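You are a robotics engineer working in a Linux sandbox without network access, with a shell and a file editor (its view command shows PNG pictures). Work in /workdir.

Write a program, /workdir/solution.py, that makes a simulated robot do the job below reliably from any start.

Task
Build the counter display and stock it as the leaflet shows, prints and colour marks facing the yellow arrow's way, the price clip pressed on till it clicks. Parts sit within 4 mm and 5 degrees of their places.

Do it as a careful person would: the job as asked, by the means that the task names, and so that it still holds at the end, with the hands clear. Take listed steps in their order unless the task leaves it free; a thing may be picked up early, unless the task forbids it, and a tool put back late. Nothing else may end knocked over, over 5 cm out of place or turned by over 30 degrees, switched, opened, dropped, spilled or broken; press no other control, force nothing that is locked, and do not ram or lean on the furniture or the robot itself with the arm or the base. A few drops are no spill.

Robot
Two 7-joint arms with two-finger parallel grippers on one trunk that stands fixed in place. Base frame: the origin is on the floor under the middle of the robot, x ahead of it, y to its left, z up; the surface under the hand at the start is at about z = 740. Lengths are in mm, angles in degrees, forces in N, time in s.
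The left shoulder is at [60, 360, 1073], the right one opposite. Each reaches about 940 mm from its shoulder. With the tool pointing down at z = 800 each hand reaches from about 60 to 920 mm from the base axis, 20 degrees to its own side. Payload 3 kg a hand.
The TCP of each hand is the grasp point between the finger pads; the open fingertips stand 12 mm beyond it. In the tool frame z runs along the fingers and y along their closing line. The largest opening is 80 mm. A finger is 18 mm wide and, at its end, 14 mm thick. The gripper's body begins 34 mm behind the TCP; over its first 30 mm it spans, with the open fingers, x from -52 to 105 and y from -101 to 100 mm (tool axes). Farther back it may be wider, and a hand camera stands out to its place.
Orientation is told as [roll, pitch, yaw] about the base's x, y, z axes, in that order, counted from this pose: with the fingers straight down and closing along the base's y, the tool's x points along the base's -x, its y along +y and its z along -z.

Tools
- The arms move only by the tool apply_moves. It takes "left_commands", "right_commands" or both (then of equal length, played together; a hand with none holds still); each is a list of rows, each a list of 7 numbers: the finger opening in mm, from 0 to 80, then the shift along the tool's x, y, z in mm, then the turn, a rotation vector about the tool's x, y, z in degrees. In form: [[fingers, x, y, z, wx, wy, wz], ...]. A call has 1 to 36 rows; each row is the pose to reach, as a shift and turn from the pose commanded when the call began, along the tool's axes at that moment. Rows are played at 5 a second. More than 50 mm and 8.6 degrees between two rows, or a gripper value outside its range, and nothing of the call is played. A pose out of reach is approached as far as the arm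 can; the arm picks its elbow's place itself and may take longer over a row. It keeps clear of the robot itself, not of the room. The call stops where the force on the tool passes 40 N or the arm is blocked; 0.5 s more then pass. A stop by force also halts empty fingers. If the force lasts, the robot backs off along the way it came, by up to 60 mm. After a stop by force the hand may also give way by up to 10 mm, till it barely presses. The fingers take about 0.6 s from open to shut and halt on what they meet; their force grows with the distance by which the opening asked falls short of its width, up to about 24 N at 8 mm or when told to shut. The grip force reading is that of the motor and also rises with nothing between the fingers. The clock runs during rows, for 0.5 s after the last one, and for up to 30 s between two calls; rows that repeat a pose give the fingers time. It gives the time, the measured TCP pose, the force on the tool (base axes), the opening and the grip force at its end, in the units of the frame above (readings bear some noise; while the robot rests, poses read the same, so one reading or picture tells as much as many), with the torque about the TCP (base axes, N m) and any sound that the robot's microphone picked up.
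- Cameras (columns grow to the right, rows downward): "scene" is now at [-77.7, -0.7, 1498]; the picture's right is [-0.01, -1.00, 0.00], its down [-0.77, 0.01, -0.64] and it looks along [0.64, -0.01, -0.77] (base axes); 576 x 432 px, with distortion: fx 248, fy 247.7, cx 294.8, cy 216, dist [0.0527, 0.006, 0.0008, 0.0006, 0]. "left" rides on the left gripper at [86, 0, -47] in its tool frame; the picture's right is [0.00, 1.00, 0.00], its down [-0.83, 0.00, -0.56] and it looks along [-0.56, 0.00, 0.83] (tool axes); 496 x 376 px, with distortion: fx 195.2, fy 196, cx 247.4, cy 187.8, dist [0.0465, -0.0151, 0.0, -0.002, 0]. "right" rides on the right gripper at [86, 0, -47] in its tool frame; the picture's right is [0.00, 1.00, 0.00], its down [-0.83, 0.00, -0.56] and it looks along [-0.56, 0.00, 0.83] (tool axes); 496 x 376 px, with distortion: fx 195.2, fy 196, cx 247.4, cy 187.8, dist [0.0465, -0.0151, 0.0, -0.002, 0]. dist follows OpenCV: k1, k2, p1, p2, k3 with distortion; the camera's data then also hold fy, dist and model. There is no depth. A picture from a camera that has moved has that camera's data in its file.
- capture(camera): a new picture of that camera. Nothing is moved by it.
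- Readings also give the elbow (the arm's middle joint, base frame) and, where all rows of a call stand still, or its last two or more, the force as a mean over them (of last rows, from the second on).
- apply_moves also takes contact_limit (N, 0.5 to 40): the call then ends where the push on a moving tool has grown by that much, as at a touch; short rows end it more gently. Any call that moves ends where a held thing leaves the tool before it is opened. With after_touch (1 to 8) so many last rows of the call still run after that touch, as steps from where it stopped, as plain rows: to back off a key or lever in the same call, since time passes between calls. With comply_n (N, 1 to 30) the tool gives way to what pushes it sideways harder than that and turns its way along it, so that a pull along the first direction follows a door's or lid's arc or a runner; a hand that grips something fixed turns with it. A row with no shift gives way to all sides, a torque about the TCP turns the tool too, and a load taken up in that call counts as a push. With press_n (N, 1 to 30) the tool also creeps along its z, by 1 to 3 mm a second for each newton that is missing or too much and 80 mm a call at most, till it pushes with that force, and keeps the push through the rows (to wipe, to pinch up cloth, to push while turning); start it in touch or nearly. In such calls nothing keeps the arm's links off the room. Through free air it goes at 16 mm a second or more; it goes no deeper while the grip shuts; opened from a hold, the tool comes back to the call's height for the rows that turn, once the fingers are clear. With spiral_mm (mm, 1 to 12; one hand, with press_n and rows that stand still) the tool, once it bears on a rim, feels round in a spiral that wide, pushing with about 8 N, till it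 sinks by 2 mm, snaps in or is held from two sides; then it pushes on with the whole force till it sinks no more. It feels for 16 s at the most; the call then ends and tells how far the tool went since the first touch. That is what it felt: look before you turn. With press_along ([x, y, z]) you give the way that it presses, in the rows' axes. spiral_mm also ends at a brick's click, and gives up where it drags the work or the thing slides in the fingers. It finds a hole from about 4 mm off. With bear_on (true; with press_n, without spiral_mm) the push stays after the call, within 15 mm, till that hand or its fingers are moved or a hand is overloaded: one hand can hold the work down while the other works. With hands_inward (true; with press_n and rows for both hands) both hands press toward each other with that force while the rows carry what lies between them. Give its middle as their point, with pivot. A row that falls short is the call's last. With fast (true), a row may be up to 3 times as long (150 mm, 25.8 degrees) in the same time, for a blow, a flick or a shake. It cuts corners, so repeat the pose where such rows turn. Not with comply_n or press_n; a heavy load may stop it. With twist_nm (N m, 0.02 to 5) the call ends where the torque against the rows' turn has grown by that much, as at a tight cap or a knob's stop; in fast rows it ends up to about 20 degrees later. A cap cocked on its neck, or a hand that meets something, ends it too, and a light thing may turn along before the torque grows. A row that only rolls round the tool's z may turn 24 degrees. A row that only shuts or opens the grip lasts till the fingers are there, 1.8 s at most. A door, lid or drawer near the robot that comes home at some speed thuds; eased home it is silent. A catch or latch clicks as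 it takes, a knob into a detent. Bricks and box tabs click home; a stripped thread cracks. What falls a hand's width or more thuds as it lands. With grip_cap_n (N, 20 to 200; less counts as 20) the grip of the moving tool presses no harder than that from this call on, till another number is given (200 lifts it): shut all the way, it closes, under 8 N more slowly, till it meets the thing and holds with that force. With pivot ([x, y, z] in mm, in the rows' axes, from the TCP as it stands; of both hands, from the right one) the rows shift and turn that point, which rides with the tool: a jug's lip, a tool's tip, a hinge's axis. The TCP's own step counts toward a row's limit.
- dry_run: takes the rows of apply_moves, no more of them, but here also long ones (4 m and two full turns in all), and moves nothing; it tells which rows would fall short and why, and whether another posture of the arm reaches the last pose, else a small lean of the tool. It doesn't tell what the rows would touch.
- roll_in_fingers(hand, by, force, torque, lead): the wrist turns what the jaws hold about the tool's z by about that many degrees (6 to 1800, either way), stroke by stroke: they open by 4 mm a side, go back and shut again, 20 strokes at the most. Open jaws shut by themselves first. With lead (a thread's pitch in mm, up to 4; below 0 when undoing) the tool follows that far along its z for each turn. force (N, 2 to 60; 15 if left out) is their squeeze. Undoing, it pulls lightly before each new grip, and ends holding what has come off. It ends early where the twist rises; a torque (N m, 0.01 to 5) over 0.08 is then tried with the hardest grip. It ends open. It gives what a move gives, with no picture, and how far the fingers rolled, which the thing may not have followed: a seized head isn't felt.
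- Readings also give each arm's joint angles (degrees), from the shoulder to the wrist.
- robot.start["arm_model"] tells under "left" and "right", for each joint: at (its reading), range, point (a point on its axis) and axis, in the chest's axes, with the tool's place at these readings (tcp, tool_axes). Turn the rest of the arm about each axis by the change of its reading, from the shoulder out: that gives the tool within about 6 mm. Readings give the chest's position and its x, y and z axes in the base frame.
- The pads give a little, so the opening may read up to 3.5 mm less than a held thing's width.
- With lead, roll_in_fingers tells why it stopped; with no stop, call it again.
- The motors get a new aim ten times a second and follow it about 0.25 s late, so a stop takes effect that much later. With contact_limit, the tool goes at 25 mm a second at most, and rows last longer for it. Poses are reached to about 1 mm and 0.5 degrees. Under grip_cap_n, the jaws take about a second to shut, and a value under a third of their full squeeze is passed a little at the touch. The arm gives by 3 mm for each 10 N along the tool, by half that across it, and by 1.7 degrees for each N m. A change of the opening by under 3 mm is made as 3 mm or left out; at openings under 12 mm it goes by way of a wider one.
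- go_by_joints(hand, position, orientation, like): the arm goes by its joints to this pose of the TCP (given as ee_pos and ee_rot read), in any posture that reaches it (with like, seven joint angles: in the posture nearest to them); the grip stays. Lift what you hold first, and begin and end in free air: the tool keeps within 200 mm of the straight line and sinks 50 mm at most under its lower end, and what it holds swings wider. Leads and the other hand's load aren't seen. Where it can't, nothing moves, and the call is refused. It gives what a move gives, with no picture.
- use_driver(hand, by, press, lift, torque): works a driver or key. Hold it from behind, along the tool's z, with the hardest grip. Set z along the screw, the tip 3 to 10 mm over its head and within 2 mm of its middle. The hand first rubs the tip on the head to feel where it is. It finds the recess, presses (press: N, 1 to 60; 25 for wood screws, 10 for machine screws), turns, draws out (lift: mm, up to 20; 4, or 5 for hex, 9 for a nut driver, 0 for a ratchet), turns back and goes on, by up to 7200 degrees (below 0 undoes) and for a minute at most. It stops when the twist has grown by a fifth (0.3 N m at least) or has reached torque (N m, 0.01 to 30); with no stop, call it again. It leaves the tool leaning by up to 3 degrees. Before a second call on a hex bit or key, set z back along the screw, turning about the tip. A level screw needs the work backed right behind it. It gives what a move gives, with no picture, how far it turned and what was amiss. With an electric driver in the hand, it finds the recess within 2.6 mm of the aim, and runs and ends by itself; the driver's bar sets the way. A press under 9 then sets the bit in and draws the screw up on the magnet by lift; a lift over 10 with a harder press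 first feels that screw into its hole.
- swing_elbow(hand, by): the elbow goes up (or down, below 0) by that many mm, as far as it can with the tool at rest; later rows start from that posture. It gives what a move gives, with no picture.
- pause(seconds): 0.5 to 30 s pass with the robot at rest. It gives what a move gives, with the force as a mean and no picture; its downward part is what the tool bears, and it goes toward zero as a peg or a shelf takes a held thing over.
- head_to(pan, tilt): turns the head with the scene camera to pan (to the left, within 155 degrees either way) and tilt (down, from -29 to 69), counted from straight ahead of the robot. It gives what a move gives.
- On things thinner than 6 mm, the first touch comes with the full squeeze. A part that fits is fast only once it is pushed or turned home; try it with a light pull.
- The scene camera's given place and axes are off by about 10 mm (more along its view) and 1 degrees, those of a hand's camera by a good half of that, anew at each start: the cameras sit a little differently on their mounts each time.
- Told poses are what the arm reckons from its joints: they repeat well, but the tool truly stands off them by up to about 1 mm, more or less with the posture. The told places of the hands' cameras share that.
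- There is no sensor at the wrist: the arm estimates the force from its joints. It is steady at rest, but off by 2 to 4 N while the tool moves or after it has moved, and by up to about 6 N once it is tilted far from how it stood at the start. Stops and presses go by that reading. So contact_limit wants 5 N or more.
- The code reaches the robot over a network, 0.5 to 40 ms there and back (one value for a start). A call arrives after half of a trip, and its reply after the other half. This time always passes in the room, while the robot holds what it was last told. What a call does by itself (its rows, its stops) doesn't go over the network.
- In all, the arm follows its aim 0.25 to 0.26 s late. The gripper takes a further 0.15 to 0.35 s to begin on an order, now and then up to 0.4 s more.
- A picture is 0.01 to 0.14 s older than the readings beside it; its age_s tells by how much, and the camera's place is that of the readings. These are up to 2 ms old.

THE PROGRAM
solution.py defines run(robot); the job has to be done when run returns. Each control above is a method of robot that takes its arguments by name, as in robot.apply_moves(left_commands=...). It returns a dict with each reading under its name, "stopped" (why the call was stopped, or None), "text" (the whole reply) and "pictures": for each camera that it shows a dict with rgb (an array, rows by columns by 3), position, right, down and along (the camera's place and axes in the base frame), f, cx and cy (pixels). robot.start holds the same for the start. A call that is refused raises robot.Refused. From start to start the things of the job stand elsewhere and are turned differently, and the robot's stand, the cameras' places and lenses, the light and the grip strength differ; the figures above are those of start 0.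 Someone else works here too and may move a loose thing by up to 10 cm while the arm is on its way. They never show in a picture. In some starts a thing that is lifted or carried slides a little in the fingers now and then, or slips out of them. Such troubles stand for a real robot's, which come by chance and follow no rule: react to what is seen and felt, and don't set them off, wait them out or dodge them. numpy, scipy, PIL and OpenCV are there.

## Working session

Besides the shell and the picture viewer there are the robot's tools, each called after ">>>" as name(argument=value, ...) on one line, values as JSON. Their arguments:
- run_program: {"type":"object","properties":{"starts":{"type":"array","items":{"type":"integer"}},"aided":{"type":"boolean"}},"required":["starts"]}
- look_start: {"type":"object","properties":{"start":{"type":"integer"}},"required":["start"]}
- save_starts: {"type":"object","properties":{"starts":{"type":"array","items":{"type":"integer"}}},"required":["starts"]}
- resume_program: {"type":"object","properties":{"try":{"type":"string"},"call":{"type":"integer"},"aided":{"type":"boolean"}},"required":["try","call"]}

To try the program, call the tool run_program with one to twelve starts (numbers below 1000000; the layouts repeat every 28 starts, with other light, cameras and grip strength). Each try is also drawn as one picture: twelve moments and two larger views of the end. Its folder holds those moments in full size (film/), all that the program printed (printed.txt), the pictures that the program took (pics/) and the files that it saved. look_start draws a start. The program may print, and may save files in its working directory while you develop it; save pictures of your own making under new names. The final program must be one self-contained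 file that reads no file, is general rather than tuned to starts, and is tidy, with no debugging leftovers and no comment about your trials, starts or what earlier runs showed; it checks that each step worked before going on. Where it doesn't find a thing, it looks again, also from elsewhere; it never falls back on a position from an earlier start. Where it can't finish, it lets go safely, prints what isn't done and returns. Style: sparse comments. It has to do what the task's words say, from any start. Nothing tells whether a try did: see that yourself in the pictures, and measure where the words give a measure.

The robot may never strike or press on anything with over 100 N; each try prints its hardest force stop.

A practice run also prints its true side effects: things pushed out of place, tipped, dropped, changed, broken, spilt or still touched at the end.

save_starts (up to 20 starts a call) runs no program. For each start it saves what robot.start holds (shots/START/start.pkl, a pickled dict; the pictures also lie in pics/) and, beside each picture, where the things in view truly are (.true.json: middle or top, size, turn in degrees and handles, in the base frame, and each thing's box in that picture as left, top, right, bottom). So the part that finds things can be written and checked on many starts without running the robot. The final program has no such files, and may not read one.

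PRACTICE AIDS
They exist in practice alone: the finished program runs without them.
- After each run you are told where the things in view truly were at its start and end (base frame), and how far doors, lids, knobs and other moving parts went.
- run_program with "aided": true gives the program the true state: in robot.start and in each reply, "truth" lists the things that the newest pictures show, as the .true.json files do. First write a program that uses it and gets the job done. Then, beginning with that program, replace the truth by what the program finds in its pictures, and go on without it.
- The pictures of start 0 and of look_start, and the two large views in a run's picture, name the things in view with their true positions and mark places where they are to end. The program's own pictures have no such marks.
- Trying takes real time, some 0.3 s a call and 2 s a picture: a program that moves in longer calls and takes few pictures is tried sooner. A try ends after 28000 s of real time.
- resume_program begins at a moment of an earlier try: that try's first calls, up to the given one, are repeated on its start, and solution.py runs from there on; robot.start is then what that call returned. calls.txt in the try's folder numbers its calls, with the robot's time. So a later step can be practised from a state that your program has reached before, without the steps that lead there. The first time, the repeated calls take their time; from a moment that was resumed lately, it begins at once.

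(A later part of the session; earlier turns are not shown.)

```bash
cd /workdir && cat src/g_survey.py
```

```text
# ---------------------------------------------------------------- knowing where things are

RACKED = {'brace': frame(0, -35), 'header': frame(), 'near wing': frame(0, 35, 0, -90), 'far wing': frame(0, 70, 0, -90),
          'topper': frame(-80, -90, 36)}
IN_RACK = {'brace': (2, 0.5, 0, 1, 0, 0.3), 'header': (2, 0.5, 0, 1, 0, 0.3), 'near wing': (0.5, 2, 0, 0, 1, 0.3),
           'far wing': (0.5, 2, 0, 0, 1, 0.3), 'topper': (2, 0.7, 0.4, 1.5, 1.5, 1), 'clip': (3, 0.5, 0.4, 1.5, 0, 0.4)}
ON_FIN = frame(55, -90, 29.5)
HOLES = [(x, -70) for x in (-99, -33, 33, 99)] + [(x, -128) for x in (-112, -56, 0, 56, 112)]
ANYWHERE = (np.array([520.0, 0.0]), 800.0)
OVERVIEWS = [[(455, 230, 0, 14), (455, -230, 0, 14), (480, 90, 70, -4)],
             [(480, -90, -70, -4), (540, 330, 0, 5), (540, -330, 0, 5)],
             [(380, 120, 30, -4), (380, -120, -30, -4), (540, 150, 100, 0)]]
Find = collections.namedtuple('Find', 'merit share support pose')


class Part(Thing):
    """A thing with its telling materials, the ways it can lie and the turns that leave its outline alike."""

    def __init__(self, name, shape, keys=(), rests=((0, 0),), twins=()):
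        super().__init__(name, shape, None)
        self.keys, self.rests = keys, lying(shape, *rests)
        self.host = self.play = self.merit = None
        self.sure, self.askew, self.reviewed, self.examined = True, False, False, False
        self.usual, self.round = shape, name.endswith('serum')
        self.hollow, self.goods = name.endswith(('tier', 'cream', 'lip balm')), name.endswith(tuple(SIZES))
        middle = frame(*shape.middle)
        self.twins = [frame()] + [middle @ turn @ inv(middle) for turn in twins]

    @property
    def bearing(self):
        """The heading of its longest axis that lies about level."""
        return heading(self.pose[:, np.argmax((self.shape.high - self.shape.low) * (abs(self.pose[2, :3]) < 0.7))])

    def resting(self, pose):
        return any(abs(pose[2, :3] - rest[2, :3]).max() < 0.1 for rest in self.rests)

    def alike(self, pose):
        """The poses with the same outline as this one in which it can rest."""
        poses = [pose @ twin for twin in self.twins]
        return poses if self.askew else list(filter(self.resting, poses)) or [pose]

    def freedom(self, scale=1.0):
        """How it may have moved: within its play where something holds it, else along the top it stands on."""
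        if self.host:
            return Free([self], np.multiply(self.play, scale))
        return loosely(self, 2 * scale, 1.5 * scale, self.askew)


def all_parts():
    half, flip = frame(yaw=180), frame(pitch=180)
    quarters = [frame(yaw=yaw) for yaw in (90, 180, 270)]
    flat = ON_SIDES[:2]
    parts = [Part('base', base_shape(), ['yellow'], twins=quarters), Part('rack', rack_shape()), Part('tray', tray_shape()),
             Part('leaflet', leaflet_shape()), Part('brace', brace_shape(), ['wood'], flat, [flip]),
             Part('header', header_shape(), ['card'], flat, [half, flip, half @ flip]),
             Part('near wing', wing_shape(), ['teal'], ON_SIDES[2:]), Part('far wing', wing_shape(), ['teal'], ON_SIDES[2:]),
             Part('topper', topper_shape(), ['red'], flat, [frame(pitch=pitch) for pitch in (90, 180, 270)]),
             Part('clip', clip_shape(), ['clip', 'price'], flat, [flip])]
    for kind in STEPS:
        parts.append(Part(f'{kind} tier', tier_shape(kind), ['white'], twins=[half]))
        turns = {'cream': [half], 'serum': [], 'lip balm': quarters}[kind]
        twins = turns + [flip] + [flip @ turn for turn in turns]
        rests = [(0, 0)] + ON_SIDES[:1 if kind == 'serum' else 4]
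        parts += [Part(f'{colour} {kind}', goods_shape(kind, colour), [colour], rests, twins) for colour in POCKETS]
    return {part.name: part for part in parts}


def grid_of(pose, xs, ys, zs):
    return apply(pose, list(itertools.product(xs, ys, zs)))


class Survey(Cell):
    """Finds the things and keeps track of them."""

    def __init__(self, robot):
        super().__init__(robot)
        self.part = all_parts()
        self.base, self.rack, self.tray, self.clip = (self.part[name] for name in ('base', 'rack', 'tray', 'clip'))
        self.header, self.brace = self.part['header'], self.part['brace']
        self.wings = [self.part['near wing'], self.part['far wing']]
        self.tiers = [self.part[f'{kind} tier'] for kind in ('cream', 'lip balm', 'serum')]

    def put(self, thing, pose, host=None, play=None):
        thing.pose, thing.host, thing.play = pose, host, play
        thing.askew = thing.examined = False
        if thing not in self.things:
            self.things.append(thing)

    def forget(self, *things):
        self.things = [t for t in self.things if t not in things]

    def with_contents(self, thing):
        return [thing] + [t for t in self.things if t.host is thing]

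    def freedoms(self, things, scale=1.0):
        """Each thing may move in its own way, and with what holds it."""
        hosts = {t.host or t for t in things}
        return ([on_table(self.with_contents(host), 2 * scale, scale) for host in self.things if host in hosts]
                + [thing.freedom(scale) for thing in things if thing.host or thing.askew])

    def floor(self, places):
        """The height of the table, or of a plate on it, at some places."""
        heights = np.full(len(places), TABLE)
        for thing in (self.rack, self.tray, self.base):
            if thing in self.things:
                local = apply(inv(thing.pose), np.c_[places, heights])[:, :2]
                over = (abs(local - thing.shape.centres[0, :2]) < thing.shape.halves[0, :2] + 7).all(1)
                heights[over] = TABLE + 2 * thing.shape.halves[0, 2]
        return heights

    def rate(self, thing, pose, evidence, rough=True):
        """Fits a thing from a guess, and tells how well the pictures bear it out."""
        trial = thing.at(pose)
        views = [e.view for e in evidence if e.view.inside(e.view.project(trial.middle), -40)] or [evidence[0].view]
        near = [t for t in self.things if t is not thing
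                and np.linalg.norm(t.middle - trial.middle) < t.shape.radius + thing.shape.radius + 120]
        if rough:
            fit(views, [trial], [loosely(trial, 6, 7, thing.askew)], near, (8, 3), 200)
        support, count = fit(views, [trial], [loosely(trial, 1, 1, thing.askew)], near, (2.5,), 0)[trial]
        gained, area = sum(e.gain(trial) for e in evidence)
        return Find(max(gained + 14 * (support - 0.2) * count, 0) * support, gained / (area + 20), support, trial.pose)

    def turnings(self, thing, pose, evidence):
        """How well each way round fits a thing in this place, the best first."""
        return sorted((self.rate(thing, p, evidence, False) for p in thing.alike(pose)), key=lambda find: -find.merit)

    def search(self, thing, evidence, where=ANYWHERE, guesses=(), floor=None):
        """The likeliest pose of a thing."""
        floor = floor or self.floor
        poses = [*guesses, *candidates(evidence, thing.shape, thing.keys, thing.rests, floor, *where)]
        finds = [self.rate(thing, pose, evidence) for pose in poses]
        for number, find in enumerate(finds[len(guesses):], len(guesses)):
            trial = thing.at(find.pose)
            sunk = floor(trial.middle[None, :2])[0] - trial.corners[:, 2].min()
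            if abs(sunk) > 2:
                ray = trial.middle - evidence[0].eye
                finds[number] = max(find._replace(merit=0.8 * find.merit), self.rate(
                    thing, shifted(find.pose, ray * sunk / min(ray[2], -30)), evidence), key=lambda find: find.merit)
        finds.sort(key=lambda find: -find.merit)
        finds = [turned for find in finds[:2] for turned in self.turnings(thing, find.pose, evidence)]
        log('  search',thing.name,sorted([(int(f.merit),round(float(f.support),2)) for f in finds])[::-1][:4])
        return max(finds, key=lambda find: find.merit, default=Find(0, 0, 0, None))

    def weigh(self, thing, find):
        """A find counts for less as it floats or is sunk in something; only upright goods stand in holes."""
        gap = gap_between(blocks_of([thing.at(find.pose)]), self.obstacles(thing))
        in_hole = thing.goods and find.pose[2, 2] > 0.99 and -14 < gap < 0
        return find if in_hole else find._replace(merit=find.merit * np.clip(1.12 - abs(gap) / 18, 0, 1))

    def search_tumbled(self, thing, evidence, where, guesses):
        """The likeliest pose of a thing that may lie in any way, as long as it rests on something."""
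        def weighed(finds):
            return sorted((self.weigh(thing, find) for find in finds), key=lambda find: -find.merit)

        thing.askew = True
        poses = [*guesses, *candidates(evidence, thing.shape, thing.keys, thing.rests, self.floor, *where, True)]
        finds = weighed([self.rate(thing, pose, evidence) for pose in poses])
        finds = weighed([self.rate(thing, pose, evidence) for find in finds[:2] for pose in thing.alike(find.pose)])
        log('  tumbled',thing.name,[(int(f.merit),round(float(f.support),2)) for f in finds][:4])
        return max(finds, key=lambda find: find.merit, default=Find(0, 0, 0, None))

    def find(self, thing, evidence, where=ANYWHERE, guesses=(), fallen=False):
        """Finds a thing in some views. One that may have fallen is taken to lie askew if that fits plainly better."""
        thing.askew = False
        found = flat = self.search(thing, evidence, where, () if fallen else guesses)
        if fallen:
            flat = self.weigh(thing, flat) if flat.merit else flat
            tumbled = self.search_tumbled(thing, evidence, where, guesses)
            found = tumbled if tumbled.merit > 1.2 * flat.merit else flat
        share = max(found.share, 0.21) if thing in self.wings else found.share
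        if found.support < 0.3 or found.support + share < 0.55 or found.merit < 150:
            return False
        log('  found',thing.name,'%.0f %.2f %.2f'%found[:3],pstr(found.pose),'askew'*(found is not flat))
        self.put(thing, found.pose)
        thing.askew, thing.merit = found is not flat, found.merit
        self.turn_right(thing, evidence)
        for e in evidence:
            e.gain(thing, keep=True)
        return True

    def tell_apart(self, tiers, views):
        """Tiers differ only by their pockets: gives each of their places to the kind that fits it best."""
        places = [tier.pose for tier in tiers]
        self.forget(*tiers)
        best = {}
        for i, place in enumerate(places):
            evidence = self.evidence(views, place[:3, 3], 2)
            best.update({(tier, i): self.turnings(tier, place, evidence)[0] for tier in tiers})
            log('  kinds',[int(best[t,i].merit) for t in tiers])
        order = max(itertools.permutations(range(len(tiers))),
                    key=lambda order: sum(best[pair].merit for pair in zip(tiers, order)))
        for pair in zip(tiers, order):
            self.put(pair[0], best[pair].pose)
            pair[0].sure = True

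    def find_furniture(self, views):
        """The table, the base, the racks and the leaflet, roughly."""
        self.things, self.table = [], table_outline(views)
        for view in views:
            view.table = self.table
        stocked = joined((self.rack.shape, frame()), *((self.part[name].shape, pose) for name, pose in RACKED.items()))
        filled = joined((self.tray.shape, frame()), *((tier.shape, frame(0, 66 * i)) for i, tier in enumerate(self.tiers)))
        for thing, whole, contents in (
                (self.tray, Part('', filled, ['wood']), {tier: frame(0, 66 * i) for i, tier in enumerate(self.tiers)}),
                (self.base, self.base, {}),
                (self.rack, Part('', stocked, ['red', 'plate', 'teal', 'wood']), {self.part[name]: pose for name, pose in RACKED.items()})):
            best = max((self.search(whole, [Evidence(view, self.things)], floor=lambda xy: np.full(len(xy), TABLE))
                        for view in views), key=lambda find: find.merit)
            if best.support < 0.28 or best.merit < 900:
                return False
            self.put(thing, best.pose)
            for part, pose in contents.items():
                self.put(part, thing.pose @ pose, *((thing, IN_RACK[part.name]) if thing is self.rack else ()))
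        self.bench.pose = frame(*self.tray.pose[:2, 3] - [228, 0], TABLE)
        self.table = ConvexHull(np.maximum(self.table.points, [self.tray.pose[0, 3] - 208, -np.inf]))
        for view in views:
            view.table = self.table
        self.find_leaflet(views)
        return True

    def find_leaflet(self, views):
        """Its foot is a long line that faces the robot, with paper behind it and none before it or past its ends."""
        leaflet = self.part['leaflet']
        along = np.linspace(-200, 200, 13)
        paper = [(x, y, 5 + 1.684 * y) for x in along for y in (5, 40)]
        bare = [(x, -12, 0) for x in along] + [(x, y, 5 + 1.684 * y) for x in (-228, 228) for y in (5, 20, 40)]
        weights = np.r_[np.full(len(paper), 1 / len(paper)), np.full(len(bare), -1 / len(bare))]
        places = np.mgrid[500:1100:8, -700:700:16, TABLE:TABLE + 1].reshape(3, -1).T
        found = []
        for view in views:
            evidence = Evidence(view, self.things)
            pale = agreement(evidence.seen, logarithm(0.8 * PALETTE[MATERIAL['paper']])) * (evidence.known < 0.4)
            pale = np.where(evidence.depth > 0, pale, 0.3)
            for yaw in range(-129, -50, 3):
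                pixels = view.project(places[:, None] + apply(frame(yaw=yaw), paper + bare))
                scores = np.where(view.inside(pixels), pale[evidence.cells(pixels)], 0.3) @ weights
                found.append((scores.max(), view, frame(*places[scores.argmax()], yaw)))
        _, view, pose = max(found, key=lambda f: f[0])
        self.put(leaflet, pose @ frame(0, 0, 5, roll=-30.7))
        r=fit([view], [leaflet], [on_table([leaflet], 8, 2, pose[:3, 3])], self.things)
        log('leaflet %.2f %.2f'%(_,r[leaflet][0]),pstr(leaflet.pose))

    def mount_roughly(self, arm, views):
        """Finds how a hand's camera sits on its mount, from views of the base at different turns of the wrist."""
        base = self.base
        self.turn_right(base, [Evidence(view, [t for t in self.things if t is not base]) for view in views])
        start = base.pose
        for view in views:
            fit([view], [base], [Free([view], [7, 7, 9, 0.7, 0.7, 0.7])], self.things, (18, 7, 3), 1500)

        def misses(values):
            about = start @ frame(values[6], values[7], 0, values[8]) @ inv(start)
            errors = [untwist(inv(view.told @ twist(values[:6])) @ about @ view.pose) for view in views]
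            return np.r_[(np.array(errors) * [1, 1, 1, 4, 4, 4]).ravel(), values * [0.1, 0.1, 0.1, 1.5, 1.5, 1.5, 0.1, 0.1, 0.2]]

        values = least_squares(misses, np.zeros(9), loss='soft_l1').x
        log('mount',arm.name,values,abs(misses(values)).max().round(1))
        base.pose = start @ frame(values[6], values[7], 0, values[8])
        arm.mount = twist(values[:6])
        for view in views:
            view.pose = view.told @ arm.mount

    def mount_finely(self, views):
        """Fits both cameras' mounts and the larger things together."""
        things = [t for t in self.things if t.name != 'leaflet']
        for thing in (self.rack, self.tray):
            group = self.with_contents(thing)
            fit(views, group, [on_table(group, 7, 1.5)], self.things, (12, 4))
        mounts = [Free([v for v in views if v.camera == arm.name], [2, 2, 2, 0.5, 0.5, 0.5]) for arm in self.arms]
        wobbles = [Free([view], [0.25, 0.25, 0.25, 0.04, 0.04, 0.04]) for view in views]
        r=fit(views, things, mounts + wobbles + self.freedoms(things), self.things, (4, 3, 2.5), 0)
        for arm, free in zip(self.arms, mounts):
            arm.mount = arm.mount @ twist(free.value)
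            log('mount',arm.name,untwist(arm.mount),free.value)
        log(' '.join('%s %.2f'%(t.name,r[t][0]) for t in things),pstr(self.base.pose))

    def find_parts(self, views):
        """The tiers, the clip and the goods."""
        guesses = [tier.pose for tier in self.tiers]
        self.forget(*self.tiers)
        evidence = self.evidence(views, self.tray.middle)
        found = [tier for tier in self.tiers if self.find(tier, evidence, guesses=guesses)]
        self.mount_finely(views)
        self.tell_apart(found, views)
        on_fin = self.rack.pose @ ON_FIN
        self.find(self.clip, self.evidence(views, on_fin[:3, 3]), (self.rack.middle, 350), [on_fin])
        if self.clip in self.things and self.clip.pose[2, 2] > 0.9:
            self.put(self.clip, self.clip.pose, self.rack, IN_RACK['clip'])
        evidence = self.evidence(views, apply(self.tray.pose, [70, -100, 40]))
        goods = [self.part[f'{colour} {kind}'] for kind in ('cream', 'serum', 'lip balm') for colour in POCKETS]
        for thing in goods * 2:
            if thing not in self.things:
                holes = [thing.at(self.tray.pose @ frame(x, y)) for x, y in HOLES]
                hole = max(holes, key=lambda trial: sum(e.gain(trial)[0] for e in evidence))
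                self.find(thing, evidence, guesses=[hole.pose])

    def evidence(self, views, place, count=3):
        """What the views that best show a place have to tell."""
        def remoteness(view):
            pixel = view.project(place)
            return np.linalg.norm(view.pose[:3, 3] - place) + np.linalg.norm(pixel - view.centre)

        return [Evidence(view, self.things) for view in sorted(views, key=remoteness)[:count]]

    def turn_right(self, thing, evidence):
        """Turns a thing the way round that fits best, and notes whether that is beyond doubt."""
        gains = sorted(((sum(e.gain(thing.at(pose))[0] for e in evidence), pose) for pose in thing.alike(thing.pose)),
                       key=lambda option: -option[0])
        log('  turns',thing.name,[int(g[0]) for g in gains[:4]])
        thing.pose = gains[0][1]
        thing.sure = len(gains) < 2 or gains[0][0] - gains[1][0] > 30 + 0.01 * gains[0][0]

    def examine(self, thing, earlier=()):
        """Looks closely at a loose thing, from more sides till it is plain which way round it lies."""
        arm = self.free_arm(thing.middle)
        along = thing.bearing + 180 * (abs(wrap(thing.bearing - heading(thing.middle - arm.shoulder))) > 90)
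        views, askew = [], thing.askew
        for turn in (0, 180, 90, -90):
            views.append(self.look(arm, thing.corners, 110 + thing.shape.radius, dip=45,
                                   azimuth=along + turn + 55 * (thing.name in RACKED)))
            if askew and len(views) < 2:
                continue
            self.forget(thing)
            evidence = [Evidence(view, self.things) for view in [*views, *earlier]]
            if not self.find(thing, evidence, (thing.middle, 130), [thing.pose], askew or bool(earlier)):
                raise Moved(thing, 'is not where it was')
            if thing.sure:
                break
        thing.sure = thing.examined = True

    def free_arm(self, place):
        arm = self.left if place[1] > 0 else self.right
        return self.other(arm) if arm.held else arm

    def review(self, thing):
        """Two close views of the faces of a thing that stands upright."""
        arm = self.free_arm(thing.middle)
        ahead = heading(thing.pose[:, (thing.shape.high - thing.shape.low)[:2].argmin()])
        return [self.look(arm, thing.corners, 130 + thing.shape.radius, azimuth=ahead + turn, dip=40, either=True)
                for turn in (-30, 30)]

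    def still_there(self, thing):
        """Whether a second look shows a thing in what holds it."""
        things = [thing, thing.host]
        support, _ = fit(self.review(thing), things, self.freedoms(things, 1.5), self.things, (8, 3))[thing]
        log('  still there',thing.name,'%.2f'%support)
        thing.reviewed = support > 0.35
        return thing.reviewed

    def scan(self, place, height):
        """Two views of the table around a place, from above whatever of this height may be there."""
        arm, views, area = self.free_arm(place), [], frame(*place, TABLE)
        unknown = Thing('unknown', Shape([box(-150, 150, -150, 150, 0, height, 'white')]), area)
        for turn in (-45, 45):
            try:
                views.append(self.look(arm, grid_of(area, (-120, 0, 120), (-120, 0, 120), [20]), 260, dip=68,
                                       azimuth=heading(place - arm.shoulder[:2]) + turn, keep_off=[unknown]))
            except Trouble:
                continue
        return [Evidence(view, self.things) for view in views]

    def landings(self, thing):
        """How a thing may stand after a fall straight down: on or in what lies under it, upright or leaning."""
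        foot = frame(*thing.middle[:2], thing.corners[:, 2].min(), thing.bearing)
        floor = at_height(foot, self.floor(thing.middle[None, :2])[0])
        return [raised(floor, lift) @ frame(roll=lean) @ inv(foot) @ thing.pose
                for lift in (0, 16, 36) for lean in (0, 5, -5, 12, -12, 24, -24)]

    def look_for(self, thing):
        """Searches around where a thing was last seen, then all over the table. A faint likeness is tried last."""
        if thing.host and thing in self.things and self.still_there(thing):
            return
        places, guesses = ([], []) if thing.pose is None else ([thing.middle[:2]], self.landings(thing))
        rest = [self.tray.pose[:2, 3] + shift for shift in itertools.product((-60, 200), range(-250, 751, 250))]
        places += sorted(rest, key=lambda place: np.linalg.norm(place - (places or rest)[0]))
        contents = {t: inv(thing.pose) @ t.pose for t in self.things if t.host is thing}
        whole = thing
        if contents:
            whole = Part(thing.name, joined((thing.shape, frame()), *((t.shape, pose) for t, pose in contents.items())),
                         ['yellow', 'teal'])
        self.forget(thing, *contents)
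        finds = []
        for count, place in enumerate(places, 1):
            evidence = self.scan(place, 205 if contents or thing in self.wings else 110)
            fallen = not contents and len(evidence) > 1
            if evidence and self.find(whole, evidence, (place, 230), guesses * (fallen and count < 4), fallen):
                finds.append((whole.merit, whole.pose, whole.askew, [e.view for e in evidence]))
                finds.sort(key=lambda find: find[0])
                self.forget(whole)
            while finds and (finds[-1][0] > 700 or count in (4, len(places))):
                _, pose, askew, views = finds.pop()
                self.put(thing, pose)
                thing.askew = askew
                for t, within_it in contents.items():
                    self.put(t, pose @ within_it, thing, t.play)
                try:
                    return None if contents else self.examine(thing, views)
                except (Moved, Trouble):
                    self.forget(thing)
        raise Trouble(f'the {thing.name} is not to be seen')

    def survey(self):
        for arm in self.arms:
            self.move(arm, at_height(arm.aim, max(arm.aim[2, 3], 1125)))
        views = []
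        for places in OVERVIEWS:
            for x, y, yaw, pitch in places:
                arm = self.left if y > 0 else self.right
                self.travel(arm, tool(x, y, 1120, yaw, pitch))
                views.append(self.picture(arm))
            if self.find_furniture(views):
                break
        else:
            raise Trouble('the base, the rack or the tray is not to be seen')
        self.overviews = views[:]
        self.put(Part('goods', Shape([box(-150, 330, -260, 170, 0, 95, 'white')])), self.tray.pose)
        unknown = self.things[-1]
        for arm in self.arms:
            ahead = heading(self.base.middle - arm.shoulder)
            near = [self.look(arm, grid_of(self.base.pose, (-110, 0, 110), (-100, 0, 100), [38]), 230,
                              azimuth=ahead + turn * arm.side, dip=dip) for turn, dip in ((60, 62), (-30, 75), (-120, 62))]
            views += near
            if arm is self.left:
                cards = np.vstack([grid_of(self.rack.pose, (-120, 0, 120), [y], [z])
                                   for y, z in ((-170, 0), (-125, 1), (-60, 1), (-35, 56), (0, 100))])
                views += [self.look(arm, cards, 230, azimuth=heading(self.rack.pose[:, 0]) + turn, dip=dip)
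                          for turn, dip in ((60, 55), (0, 75))]
            else:
                for xs, ys, azimuth, dip in (((-120, 120), (0, 132), 0, 75), ((-120, 250), (-200, 0), 0, 70),
                                             ((0, 250), (-200, 100), 80, 60)):
                    views.append(self.look(arm, grid_of(self.tray.pose, xs, ys, [100]), 220, azimuth=azimuth, dip=dip))
            self.forget(unknown)
            self.mount_roughly(arm, near)
            self.put(unknown, unknown.pose)
        self.forget(unknown)
        for view in views:
            view.pose = view.told @ (self.left if view.camera == 'left' else self.right).mount
        self.find_parts(views)
```

```bash
cd /workdir && cat src/b_models.py && cat src/c_vision.py
```

```text
# ---------------------------------------------------------------- the parts

SIDE = 111.5
FLOOR = 4.0
POCKETS = {'pink': -66.0, 'green': 0.0, 'yellow': 66.0}
STEPS = {'lip balm': (-68.5, 36.0), 'serum': (-19.5, 72.0), 'cream': (29.5, 108.0)}
SIZES = {'cream': (36.0, 26.0, 84.0), 'serum': (28.0, 28.0, 78.0), 'lip balm': (22.0, 22.0, 72.0)}


def base_shape(w=117.8, d=110.2, h=36.0, wall=3.2, floor=3.0, inner=104.7, lining=2.6, stop=-82.5,
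               arrow=-8.6, point=-59.0, half=30.0):
    parts = [box(-w, w, -d, d, 0, floor, 'teal'), box(-w, w, -d, wall - d, floor, h, 'teal'),
             box(-w, w, d - wall, d, floor, h, 'teal'),
             decal([(-half, arrow), (half, arrow), (0, point)], 2, floor, 'yellow')]
    for s in (-1, 1):
        parts += [box(s * (w - wall), s * w, wall - d, d - wall, floor, h, 'teal'),
                  box(s * inner, s * (inner + lining), wall - d, d - wall, floor, h, 'white'),
                  box(s * (inner + lining), s * (w - wall), wall - d, stop, floor, h, 'teal'),
                  box(s * (inner + lining), s * (w - wall), stop, d - wall, floor, h - 8, 'slot')]
    return Shape(parts, [(-w, w, -d, d, 0, floor), (-w, w, -d, wall - d, 0, h), (-w, w, d - wall, d, 0, h),
                         (-w, -inner, -d, d, 0, h), (inner, w, -d, d, 0, h)])


def wing_shape(front=-93.1, back=93.9, post=54.1, behind=72.9, top=200.0, ledge=89.0, slot=2.7, low=170.0,
               deep=64.0, tab=10.0, rise=26.0, step=24.5):
    outlines = [rectangle(post, behind, 0, low), rectangle(post, 63.5 - slot, low, top),
                rectangle(63.5 + slot, behind, low, top), rectangle(behind, back, 0, deep),
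                rectangle(behind, 82.5 - slot, deep, ledge), rectangle(82.5 + slot, back, deep, ledge)]
    for y, z in STEPS.values():
        outlines += [rectangle(front if z < 40 else y - step, post if z > 100 else y + 49 - step, 0, z),
                     [(y - tab, z), (y + tab, z), (y + tab, z + rise - 5), (y + tab - 2.5, z + rise),
                      (y - tab + 2.5, z + rise), (y - tab, z + rise - 5)]]
    return Shape([Prism(o, 0, -2, 2, 'teal', 'flute') for o in outlines])


def slotted(height, slot, material, w=123.0, gap=2.4):
    outlines = [rectangle(-w, w, slot, height), rectangle(gap - SIDE, SIDE - gap, 0, slot),
                rectangle(-w, -SIDE - gap, 0, slot), rectangle(SIDE + gap, w, 0, slot)]
    return [Prism(o, 1, -2, 2, material, 'flute') for o in outlines]


def brace_shape(top=56.0, slot=24.0, w=123.0):
    return Shape(slotted(top, slot, 'wood', w))


def header_shape(top=100.0, slot=24.0, w=123.0, notch=92.0, left=63.0, right=87.0, bar=30.0, low=6.0, high=24.0):
    parts = slotted(notch, slot, 'card', w)
    parts += [Prism(rectangle(a, b, notch, top), 1, -2, 2, 'card', 'flute') for a, b in ((-w, left), (right, w))]
    parts += [decal(rectangle(x - bar, x + bar, low, high), 1, -2, colour) for colour, x in POCKETS.items()]
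    return Shape(parts)


def topper_shape(r=27.6, face=-5.4, thick=3.0, back=5.5, w=10.0, roof=-2.0, under=-7.0, foot=-25.0, lip=3.0):
    return Shape([Prism(circle(0, 0, r, 32), 1, face, face + thick, 'red'),
                  box(-w, w, face + thick, back, under, roof, 'red'), box(-w, w, back - lip, back, foot, under, 'red'),
                  decal(rectangle(-18, 18, -10, 10), 1, face, 'letters')],
                 [(-r, r, face, face + thick, -14, 14), (-14, 14, face, face + thick, -r, r),
                  (-21, 21, face, face + thick, -21, 21), (-w, w, face, back, foot, roof)])


def clip_shape(w=55.0, face=-5.3, back=5.3, plate=3.1, lip=3.1, roof=3.0, drop=23.5, short=14.5):
    return Shape([box(-w, w, face, face + plate, -drop, 0, 'clip'), box(-w, w, face + plate, back - lip, -roof, 0, 'clip'),
                  box(-w, w, back - lip, back, -short, 0, 'clip'),
                  decal(rectangle(2 - w, w - 2, 2 - drop, -2), 1, face, 'price'),
                  *(decal(rectangle(x - 1.1, x + 1.1, -16, -8), 1, face, 'ink', 2) for x in (-32.8, -26.0, 12.6, 24.2))])


def tier_shape(kind, w=123.4, d=23.0, h=26.0, play=0.8, mark=24.0, band=-17.3, slot=2.8, long=10.6):
    width, depth, _ = SIZES[kind]
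    parts = [box(-w, w, -d, d, 0, h, 'white')]
    parts += [decal(rectangle(x - slot, x + slot, -long, long), 2, h, 'hollow') for x in (-SIDE, SIDE)]
    for colour, x in POCKETS.items():
        u, v = width / 2 + play, depth / 2 + play
        parts += [decal(circle(x, 0, u) if kind == 'serum' else rectangle(x - u, x + u, -v, v), 2, h, 'hollow'),
                  decal(rectangle(x - mark, x + mark, -d, band), 2, h, colour),
                  decal(rectangle(x - mark, x + mark, 0, h), 1, -d, colour)]
    return Shape(parts)


def carton_shape(kind, colour, share=0.404, foot=0.315, strip=4.1, bevel=0.13):
    width, depth, height = SIZES[kind]
    u, v = width * share, depth / 2 - bevel
    return Shape([box(bevel - width / 2, width / 2 - bevel, -v, v, 0, height, colour),
                  decal(rectangle(-u, u, height * foot, height), 1, -v, 'label'),
                  decal(circle(0, height * 0.888 - width * 0.2, width * 0.2, 12), 1, -v, colour, 2),
                  decal(rectangle(-u, u, -v, strip - v), 2, height, 'label')])


def bottle_shape(colour, r=14.0, low=29.8, high=44.4, neck=52.0, cap=8.9, top=77.8):
    rings = [(r, 0, low, colour), (r, low, high, 'label'), (r, high, neck, colour), (cap, neck, top, 'label')]
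    return Shape([Prism(circle(0, 0, radius), 2, z0, z1, material) for radius, z0, z1, material in rings],
                 [(-r, r, -r, r, 0, neck), (-cap, cap, -cap, cap, neck, top)])


def goods_shape(kind, colour):
    return bottle_shape(colour) if kind == 'serum' else carton_shape(kind, colour)


CARD_SLOTS = {'brace': -35.0, 'header': 0.0, 'near wing': 35.0, 'far wing': 70.0}


def rack_shape(w=139.5, front=-129.7, back=100.0, fin=-90.0, thick=2.0, left=-5.0, right=115.0, high=25.7,
               stand=-80.0, tall=29.0, comb=50.0, wide=8.0, teeth=15.0):
    parts = [box(-w, w, front, back, -PLATE, 0, 'plate'), box(left, right, fin - thick, fin + thick, 0, high, 'wood'),
             box(stand - 30, stand + 30, fin - thick, fin + thick, 0, tall, 'wood')]
    slots = [-52.0, *CARD_SLOTS.values(), 87.0]
    for x in (-comb, comb):
        parts += [box(x - wide, x + wide, a + 2.5, b - 2.5, 0, teeth, 'wood') for a, b in zip(slots, slots[1:])]
    return Shape(parts)


def tray_shape(w=145.0, front=-160.0, back=169.0, u=140.0, near=-155.0, far=-45.0, h=12.0):
    return Shape([box(-w, w, front, back, -PLATE, 0, 'plate'), box(-u, u, near, far, 0, h, 'wood')])


def leaflet_shape():
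    return Shape([box(-211.7, 211.7, 0, 3, 0, 304, 'paper')], [(-215, 215, -2.5, 160, -10, 307)])


def bench_shape():
    """The table top, its bin, the shelves and the wall, from the table's near edge before the tray."""
    return Shape([box(-90, 1300, -1000, 1400, -80, 0, 'table'), box(170, 620, 860, 1250, 0, 110, 'white'),
                  box(520, 1300, -1000, 1400, 615, 1200, 'white'), box(780, 1300, -1000, 1400, 0, 615, 'white')])


def joined(*parts):
    """One shape of several, each given with its pose."""
    return Shape([prism.moved(pose) for shape, pose in parts for prism in shape.prisms])


@functools.cache
def forearm_shape():
    """From the elbow to the wrist's middle, with the bracket on its inner side."""
    return Shape([box(-455, -230, -75, 75, -70, 70, 'hand'), box(-230, 55, -62, 62, -62, 62, 'hand'),
                  box(-230, 55, 40, 132, -55, 55, 'hand')])


PALM = [(-23, 23, -102, 102, -70, -34), (-28, 28, -99, 99, -125, -70), (-53, -23, -18, 18, -84, -44),
        (-50, 50, -50, 50, -190, -110), (-62, 62, -100, 100, -150, -118), (-70, 70, -70, 70, -290, -190),
        (23, 80, -7, 7, -100, -68), (70, 114, -19, 19, -86, -47)]


@functools.cache
def palm_shape():
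    return Shape([box(*b, 'hand') for b in PALM])


@functools.cache
def hand_shape(opening):
    """A hand with its wrist and camera, in the tool's frame."""
    parts, blocks = palm_shape().prisms[:6], PALM[:]
    y = opening / 2
    for s in (-1, 1):
        parts += [box(-9, 9, s * y, s * (y + 14), -7, 12, 'hand'),
                  Prism([(s * (y + a), z) for a, z in ((6, -7), (15, -7), (27, -34), (12, -34))], 0, -11, 11, 'hand')]
        blocks += [(-9, 9, s * y, s * (y + 14), -5, 12), (-10, 10, s * y, s * (y + 17), -13, -5),
                   (-11, 11, s * (y + 5), s * (y + 22), -23, -13), (-11, 11, s * (y + 5), s * (y + 27), -34, -23)]
    return Shape(parts, blocks)


# ---------------------------------------------------------------- pictures

def light(facing):
    return 0.56 + 0.44 * np.clip(facing[..., 2], -0.3, 1)


def shade(material, facing):
    return PALETTE[material] * light(facing)[..., None]


def within(outline, points, margin=0):
    """Which points lie over a convex outline, at least so far from its rim."""
    return (points[..., :2] @ outline.equations[:, :2].T < -outline.equations[:, 2] - margin).all(-1)


def camera_pose(picture):
    left, _, right = np.linalg.svd(np.array([picture['right'], picture['down'], picture['along']], float).T)
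    pose = np.eye(4)
    pose[:3, :3], pose[:3, 3] = left @ right, picture['position']
    return pose


class View:
    """A picture with its camera's pose and the hands that stood in front of it."""

    def __init__(self, picture, camera, mount, hands, table):
        self.told = camera_pose(picture)
        self.pose = self.told @ mount
        self.camera, self.hands, self.table = camera, hands, table
        self.focal = np.array([picture['f'], picture.get('fy', picture['f'])])
        self.centre = np.array([picture['cx'], picture['cy']])
        self.lens = np.array(picture.get('dist', np.zeros(5)), float)
        self.image = np.asarray(picture['rgb'], np.float32)
        self.size = np.array(self.image.shape[1::-1])
        self.image = self.image * self.gain()

    def gain(self):
        """Brings the table top to its usual colour."""
        pixels = np.mgrid[4:self.size[0]:6, 4:self.size[1]:6].reshape(2, -1).T
        rays = self.rays(pixels)
        depth, owner, _, _ = cast(self.pose[:3, 3], rays, self.hands)
        bare = (owner < 0) & within(self.table, self.pose[:3, 3] + rays * depth[:, None])
        seen = cv2.blur(self.image, (3, 3))[pixels[:, 1], pixels[:, 0]] + 1
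        table = PALETTE[MATERIAL['table']]
        tint = np.log(seen / table)
        level = tint.mean(1)
        tint -= level[:, None]
        weight = bare & (level > -0.9) & (level < 0.45)
        if weight.sum() < 30:
            return np.ones(3, np.float32)
        tint, level = tint[weight], level[weight]
        tries = tint[::max(1, len(tint) // 150)]
        votes = np.exp(-((tint[:, None] - tries) ** 2).sum(2) / 0.002).sum(0) * np.exp(-(tries ** 2).sum(1) / 0.06)
        close = ((tint - tries[votes.argmax()]) ** 2).sum(1) < 0.003
        return np.exp(-np.median(tint[close], 0) - np.percentile(level[close], 60)).astype(np.float32)

    def distort(self, xy):
        k1, k2, p1, p2, k3 = self.lens
        x, y = xy[..., 0], xy[..., 1]
        r = np.minimum(x * x + y * y, 3.5)
        return np.stack([x * k + 2 * p1 * x * y + p2 * (r + 2 * x * x),
                         y * k + 2 * p2 * x * y + p1 * (r + 2 * y * y)], -1)

    def project(self, points, pose=None):
        local = apply(inv(self.pose if pose is None else pose), points)
        xy = np.where(local[..., 2:] > 8, local[..., :2] / np.maximum(local[..., 2:], 8), 9.0)
        return self.distort(np.clip(xy, -9, 9)) * self.focal + self.centre

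    def rays(self, pixels):
        seen = (pixels - self.centre) / self.focal
        xy = seen.copy()
        for _ in range(5):
            xy += seen - self.distort(xy)
        rays = np.c_[xy, np.ones(len(xy))] @ self.pose[:3, :3].T
        return rays / np.linalg.norm(rays, axis=1)[:, None]

    def inside(self, pixels, border=2):
        return ((pixels >= border) & (pixels <= self.size - 1 - border)).all(-1)

    def sample(self, pixels, image=None):
        pixels = np.ascontiguousarray(pixels, np.float32)
        return cv2.remap(self.image if image is None else image, pixels, None, cv2.INTER_CUBIC,
                         borderMode=cv2.BORDER_REPLICATE)


class Edges:
    """Points on the edges that some things should show in a view, and the steps in colour found near them."""

    PITCH = 0.5

    def __init__(self, view, things, others, radius, spacing=3.5):
        self.view = view
        eye = view.pose[:3, 3]
        found = [self.points_of(thing, eye, spacing) for thing in things]
        owner = np.concatenate([np.full(len(f[0]), i) for i, f in enumerate(found)])
        local, along, edge, share = (np.concatenate([f[i] for f in found]) for i in range(4))
        points = np.vstack([apply(t.pose, f[0]) for t, f in zip(things, found)])
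        pixels = view.project(points)
        tangent = view.project(points + 0.5 * along) - pixels
        normal = tangent[:, ::-1] * [1, -1] / (np.linalg.norm(tangent, axis=1)[:, None] + 1e-9)
        keep = np.flatnonzero(view.inside(pixels, 5))
        probes = pixels[keep] + np.array([0, -0.9, 0.9, -3, 3])[:, None, None] * normal[keep]
        rays = view.rays(probes.reshape(-1, 2))
        depth, body, material, facing = (a.reshape(5, len(keep), *a.shape[1:])
                                         for a in cast(eye, rays, [*things, *others, *view.hands]))
        before, after = self.colours(probes, body, material, facing)
        if len(keep):
            room = (body < 0) & ~within(view.table, eye + depth[..., None] * rays.reshape(5, -1, 3))
            before, after = np.where(room[1:3, :, None], view.sample(probes[3:]), [before, after])
        step = np.linalg.norm(after - before, axis=1)
        good = ((depth[0] > np.linalg.norm(points[keep] - eye, axis=1) - 0.8) & (step > 22)
                & (material != MATERIAL['hand']).all(0))
        keep, before, after, step = keep[good], before[good], after[good], step[good]
        order = np.unique(np.c_[np.round(pixels[keep] / 0.8), owner[keep]], axis=0, return_index=True)[1]
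        keep, before, after, step = keep[order], before[order], after[order], step[order]
        self.owner, self.local, self.pixels, self.normal = owner[keep], local[keep], pixels[keep], normal[keep]
        self.edge, self.share = edge[keep], share[keep]
        self.find_steps(before, after, step, radius)

    def colours(self, probes, body, material, facing):
        """The colours to expect on both sides of each point: a face is as bright as it looks near its edges."""
        usual = light(facing[1:3])
        if not probes.size:
            return PALETTE[material[1:3]]
        key = ((body * 32 + material) * 125 + (np.rint(2 * facing) + 2) @ [25, 5, 1]).ravel()
        face = np.unique(key, return_inverse=True)[1].reshape(body.shape)
        seen, own = self.view.sample(probes[3:]), PALETTE[material[3:]]
        level = np.clip(seen.sum(-1) / own.sum(-1), 0.3, 1.25)
        weight = likeness(seen, own * level[..., None], 0.2) * (face[3:] == face[1:3])
        total, count = (np.bincount(face[3:].ravel(), w.ravel(), face.max() + 1)[face[1:3]] for w in (weight * level, weight))
        return PALETTE[material[1:3]] * ((total + 2 * usual) / (count + 2))[..., None]

    def points_of(self, thing, eye, spacing):
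        shape = thing.shape
        start, span = shape.ends[:, 0], shape.ends[:, 1] - shape.ends[:, 0]
        to_eye = apply(inv(thing.pose), eye) - start
        front = (shape.faces @ to_eye[..., None])[..., 0] > 0
        ends = np.clip(self.view.project(apply(thing.pose, shape.ends)), -300, 800)
        length = np.linalg.norm(ends[:, 1] - ends[:, 0], axis=1)
        counts = np.where(np.where(shape.smooth, front[:, 0] != front[:, 1], front.any(1)),
                          np.floor(length / spacing + np.arange(len(length)) * 0.618 % 1), 0).astype(int)
        edge = np.repeat(np.arange(len(counts)), counts)
        share = (np.arange(len(edge)) - np.repeat(np.cumsum(counts) - counts, counts) + 0.5) / counts[edge]
        along = span[edge] / np.linalg.norm(span[edge], axis=1)[:, None]
        return start[edge] + share[:, None] * span[edge], along @ thing.pose[:3, :3].T, edge, share

    def find_steps(self, before, after, step, radius):
        half = int(np.ceil(radius / self.PITCH)) + 6
        offsets = np.arange(-half, half + 1) * self.PITCH
        self.offsets = offsets[5:-5]
        if not len(step):
            self.strength = self.place = np.zeros((0, len(self.offsets)))
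            return
        line = self.pixels[:, None] + offsets[:, None] * self.normal[:, None]
        aside = self.normal[:, None, ::-1] * [1, -1]
        profile = sum(self.view.sample(line + k * aside) for k in (-1, 0, 1)) / 3
        way = (after - before) / step[:, None]
        slope = cv2.filter2D((profile @ way[..., None])[..., 0].astype(np.float32), -1,
                             np.array([[-0.25, -0.5, 0, 0.5, 0.25]], np.float32))
        left, peak, right = slope[:, 4:-6], slope[:, 5:-5], slope[:, 6:-4]
        alike = likeness(profile[:, 2:-8], before[:, None]) * likeness(profile[:, 8:-2], after[:, None])
        strength = np.clip((peak - 2.5) / (0.2 * step[:, None] + 2), 0, 1) * (0.25 + 0.75 * np.sqrt(alike))
        self.strength = np.where((peak > left) & (peak >= right) & self.view.inside(line[:, 5:-5]), strength, 0)
        self.place = self.offsets + self.PITCH * np.clip(
            (right - left) / (2 * np.maximum(2 * peak - left - right, 1e-3)), -0.5, 0.5)


def likeness(seen, expected, tolerance=0.3):
    """How well colours agree, mostly by their tint."""
    ratio = np.log((np.maximum(seen, 0) + 15) / (np.maximum(expected, 0) + 15))
    level = ratio.mean(-1)
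    return np.exp(-((ratio - level[..., None]) ** 2).sum(-1) / tolerance ** 2 - (level / 0.9) ** 2)


class Free:
    """A small motion that a fit may give to things or views: about one frame, or each about its own."""

    def __init__(self, members, sigma, about=None):
        self.members, self.about = list(members), about
        self.axes = np.flatnonzero(sigma)
        self.sigma = np.array(sigma, float)[self.axes]
        self.value = np.zeros(6)
        self.spread = np.array(sigma, float)

    def move(self, pose, value):
        if self.about is None:
            return pose @ twist(value)
        return self.about @ twist(value) @ inv(self.about) @ pose


def on_table(things, shift, turn, about=None):
    return Free(things, [shift, shift, 0, 0, 0, turn], frame(*(things[0].middle if about is None else about)))


def loosely(thing, shift, turn, askew):
    return Free([thing], [shift, shift, shift * askew, turn * askew, turn * askew, turn], frame(*thing.middle))


def fit(views, things, frees, others=(), radii=(8, 3), tries=400):
    """Moves the frees' members till the things' edges lie on the pictures'. Gives each thing's support."""
    others = [t for t in others if t not in things]
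    first = {m: m.pose for m in [*views, *things, *(m for f in frees for m in f.members)]}
    slots = np.cumsum([0] + [len(f.axes) for f in frees])
    sigma = np.concatenate([f.sigma for f in frees] + [[]])

    def pose_of(member, state):
        pose = first[member]
        for free, start in zip(frees, slots):
            if member in free.members:
                value = np.zeros(6)
                value[free.axes] = (state * sigma)[start:start + len(free.axes)]
                pose = free.move(pose, value)
        return pose

    def slopes(edges, state):
        out = np.zeros((len(edges.owner), len(state)))
        for number in np.unique(edges.owner):
            rows, thing = np.flatnonzero(edges.owner == number), things[number]
            for free, start in zip(frees, slots):
                if thing in free.members or edges.view in free.members:
                    for k in range(start, start + len(free.axes)):
                        nudged = state.copy()
                        nudged[k] += 0.02 / sigma[k]
                        pixels = edges.view.project(apply(pose_of(thing, nudged), edges.local[rows]),
                                                    pose_of(edges.view, nudged))
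                        out[rows, k] = ((pixels - edges.pixels[rows]) * edges.normal[rows]).sum(1) * sigma[k] / 0.02
        return out

    state = np.zeros(len(sigma))
    for stage, radius in enumerate(radii):
        sets = [Edges(view, things, others, radius, 5 if radius > 6 else 3.5) for view in views]
        strength, place = np.vstack([e.strength for e in sets]), np.vstack([e.place for e in sets])
        jacobian = np.vstack([slopes(e, state) for e in sets])
        starts = [np.zeros(len(state))]
        if stage == 0 and tries and len(state) and len(strength):
            starts += promising(jacobian, strength, tries)
        step, match, information = max((settle(jacobian, strength, place, state, s, radius) for s in starts),
                                       key=lambda r: r[1].sum() - 2 * ((state + r[0]) ** 2).sum())
        state = state + step
        for member in first:
            member.pose = pose_of(member, state)
    spread = np.sqrt(np.diag(np.linalg.inv(information))) * sigma
    for free, start in zip(frees, slots):
        free.value[free.axes] = (state * sigma)[start:start + len(free.axes)]
        free.spread[free.axes] = spread[start:start + len(free.axes)]
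    owner = np.concatenate([e.owner for e in sets])
    return {t: (match[owner == i].sum() / ((owner == i).sum() + 3), int((owner == i).sum()))
            for i, t in enumerate(things)}


def promising(jacobian, strength, tries):
    """The few random steps that bring most edges near a step in colour."""
    some = slice(None, None, 1 + len(strength) // 500)
    wide = cv2.blur(cv2.dilate(strength[some].astype(np.float32), np.ones((1, 5))), (3, 1))
    wide = np.pad(wide, ((0, 0), (1, 1)))
    random = np.random.default_rng(0)
    steps = random.normal(size=(tries, jacobian.shape[1]))
    for scale in (0.3, 0.12, 0):
        index = np.clip(np.rint(steps @ jacobian[some].T / Edges.PITCH) + wide.shape[1] // 2, 0, wide.shape[1] - 1)
        best = steps[np.argsort(-wide[np.arange(len(wide)), index.astype(int)].sum(1))[:8]]
        steps = np.vstack([best, np.repeat(best, tries // 16, 0)
                           + scale * random.normal(size=(tries // 16 * 8, best.shape[1]))])
    return list(best[[0, 4]])


def settle(jacobian, strength, place, state, step, radius):
    order = np.argsort(-strength, axis=1)[:, :5]
    strength, place = np.take_along_axis(strength, order, 1), np.take_along_axis(place, order, 1)
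    information = np.eye(len(state))
    for width in np.r_[np.geomspace(1.5 if step.any() else radius / 2, 0.6, 7), 0.6, 0.6, 0.6]:
        weight = strength * np.exp(-0.5 * ((place - (jacobian @ step)[:, None]) / width) ** 2)
        total = weight.sum(1)
        goal = (weight * place).sum(1) / (total + 1e-9)
        weighted = jacobian * (total / (total + 0.25) / (width ** 2 + 0.6))[:, None]
        information = weighted.T @ jacobian + np.eye(len(state))
        step = np.linalg.solve(information, weighted.T @ goal - state)
    near = np.exp(-0.5 * ((place - (jacobian @ step)[:, None]) / 0.8) ** 2)
    return step, (strength * near).max(1, initial=0), information
```

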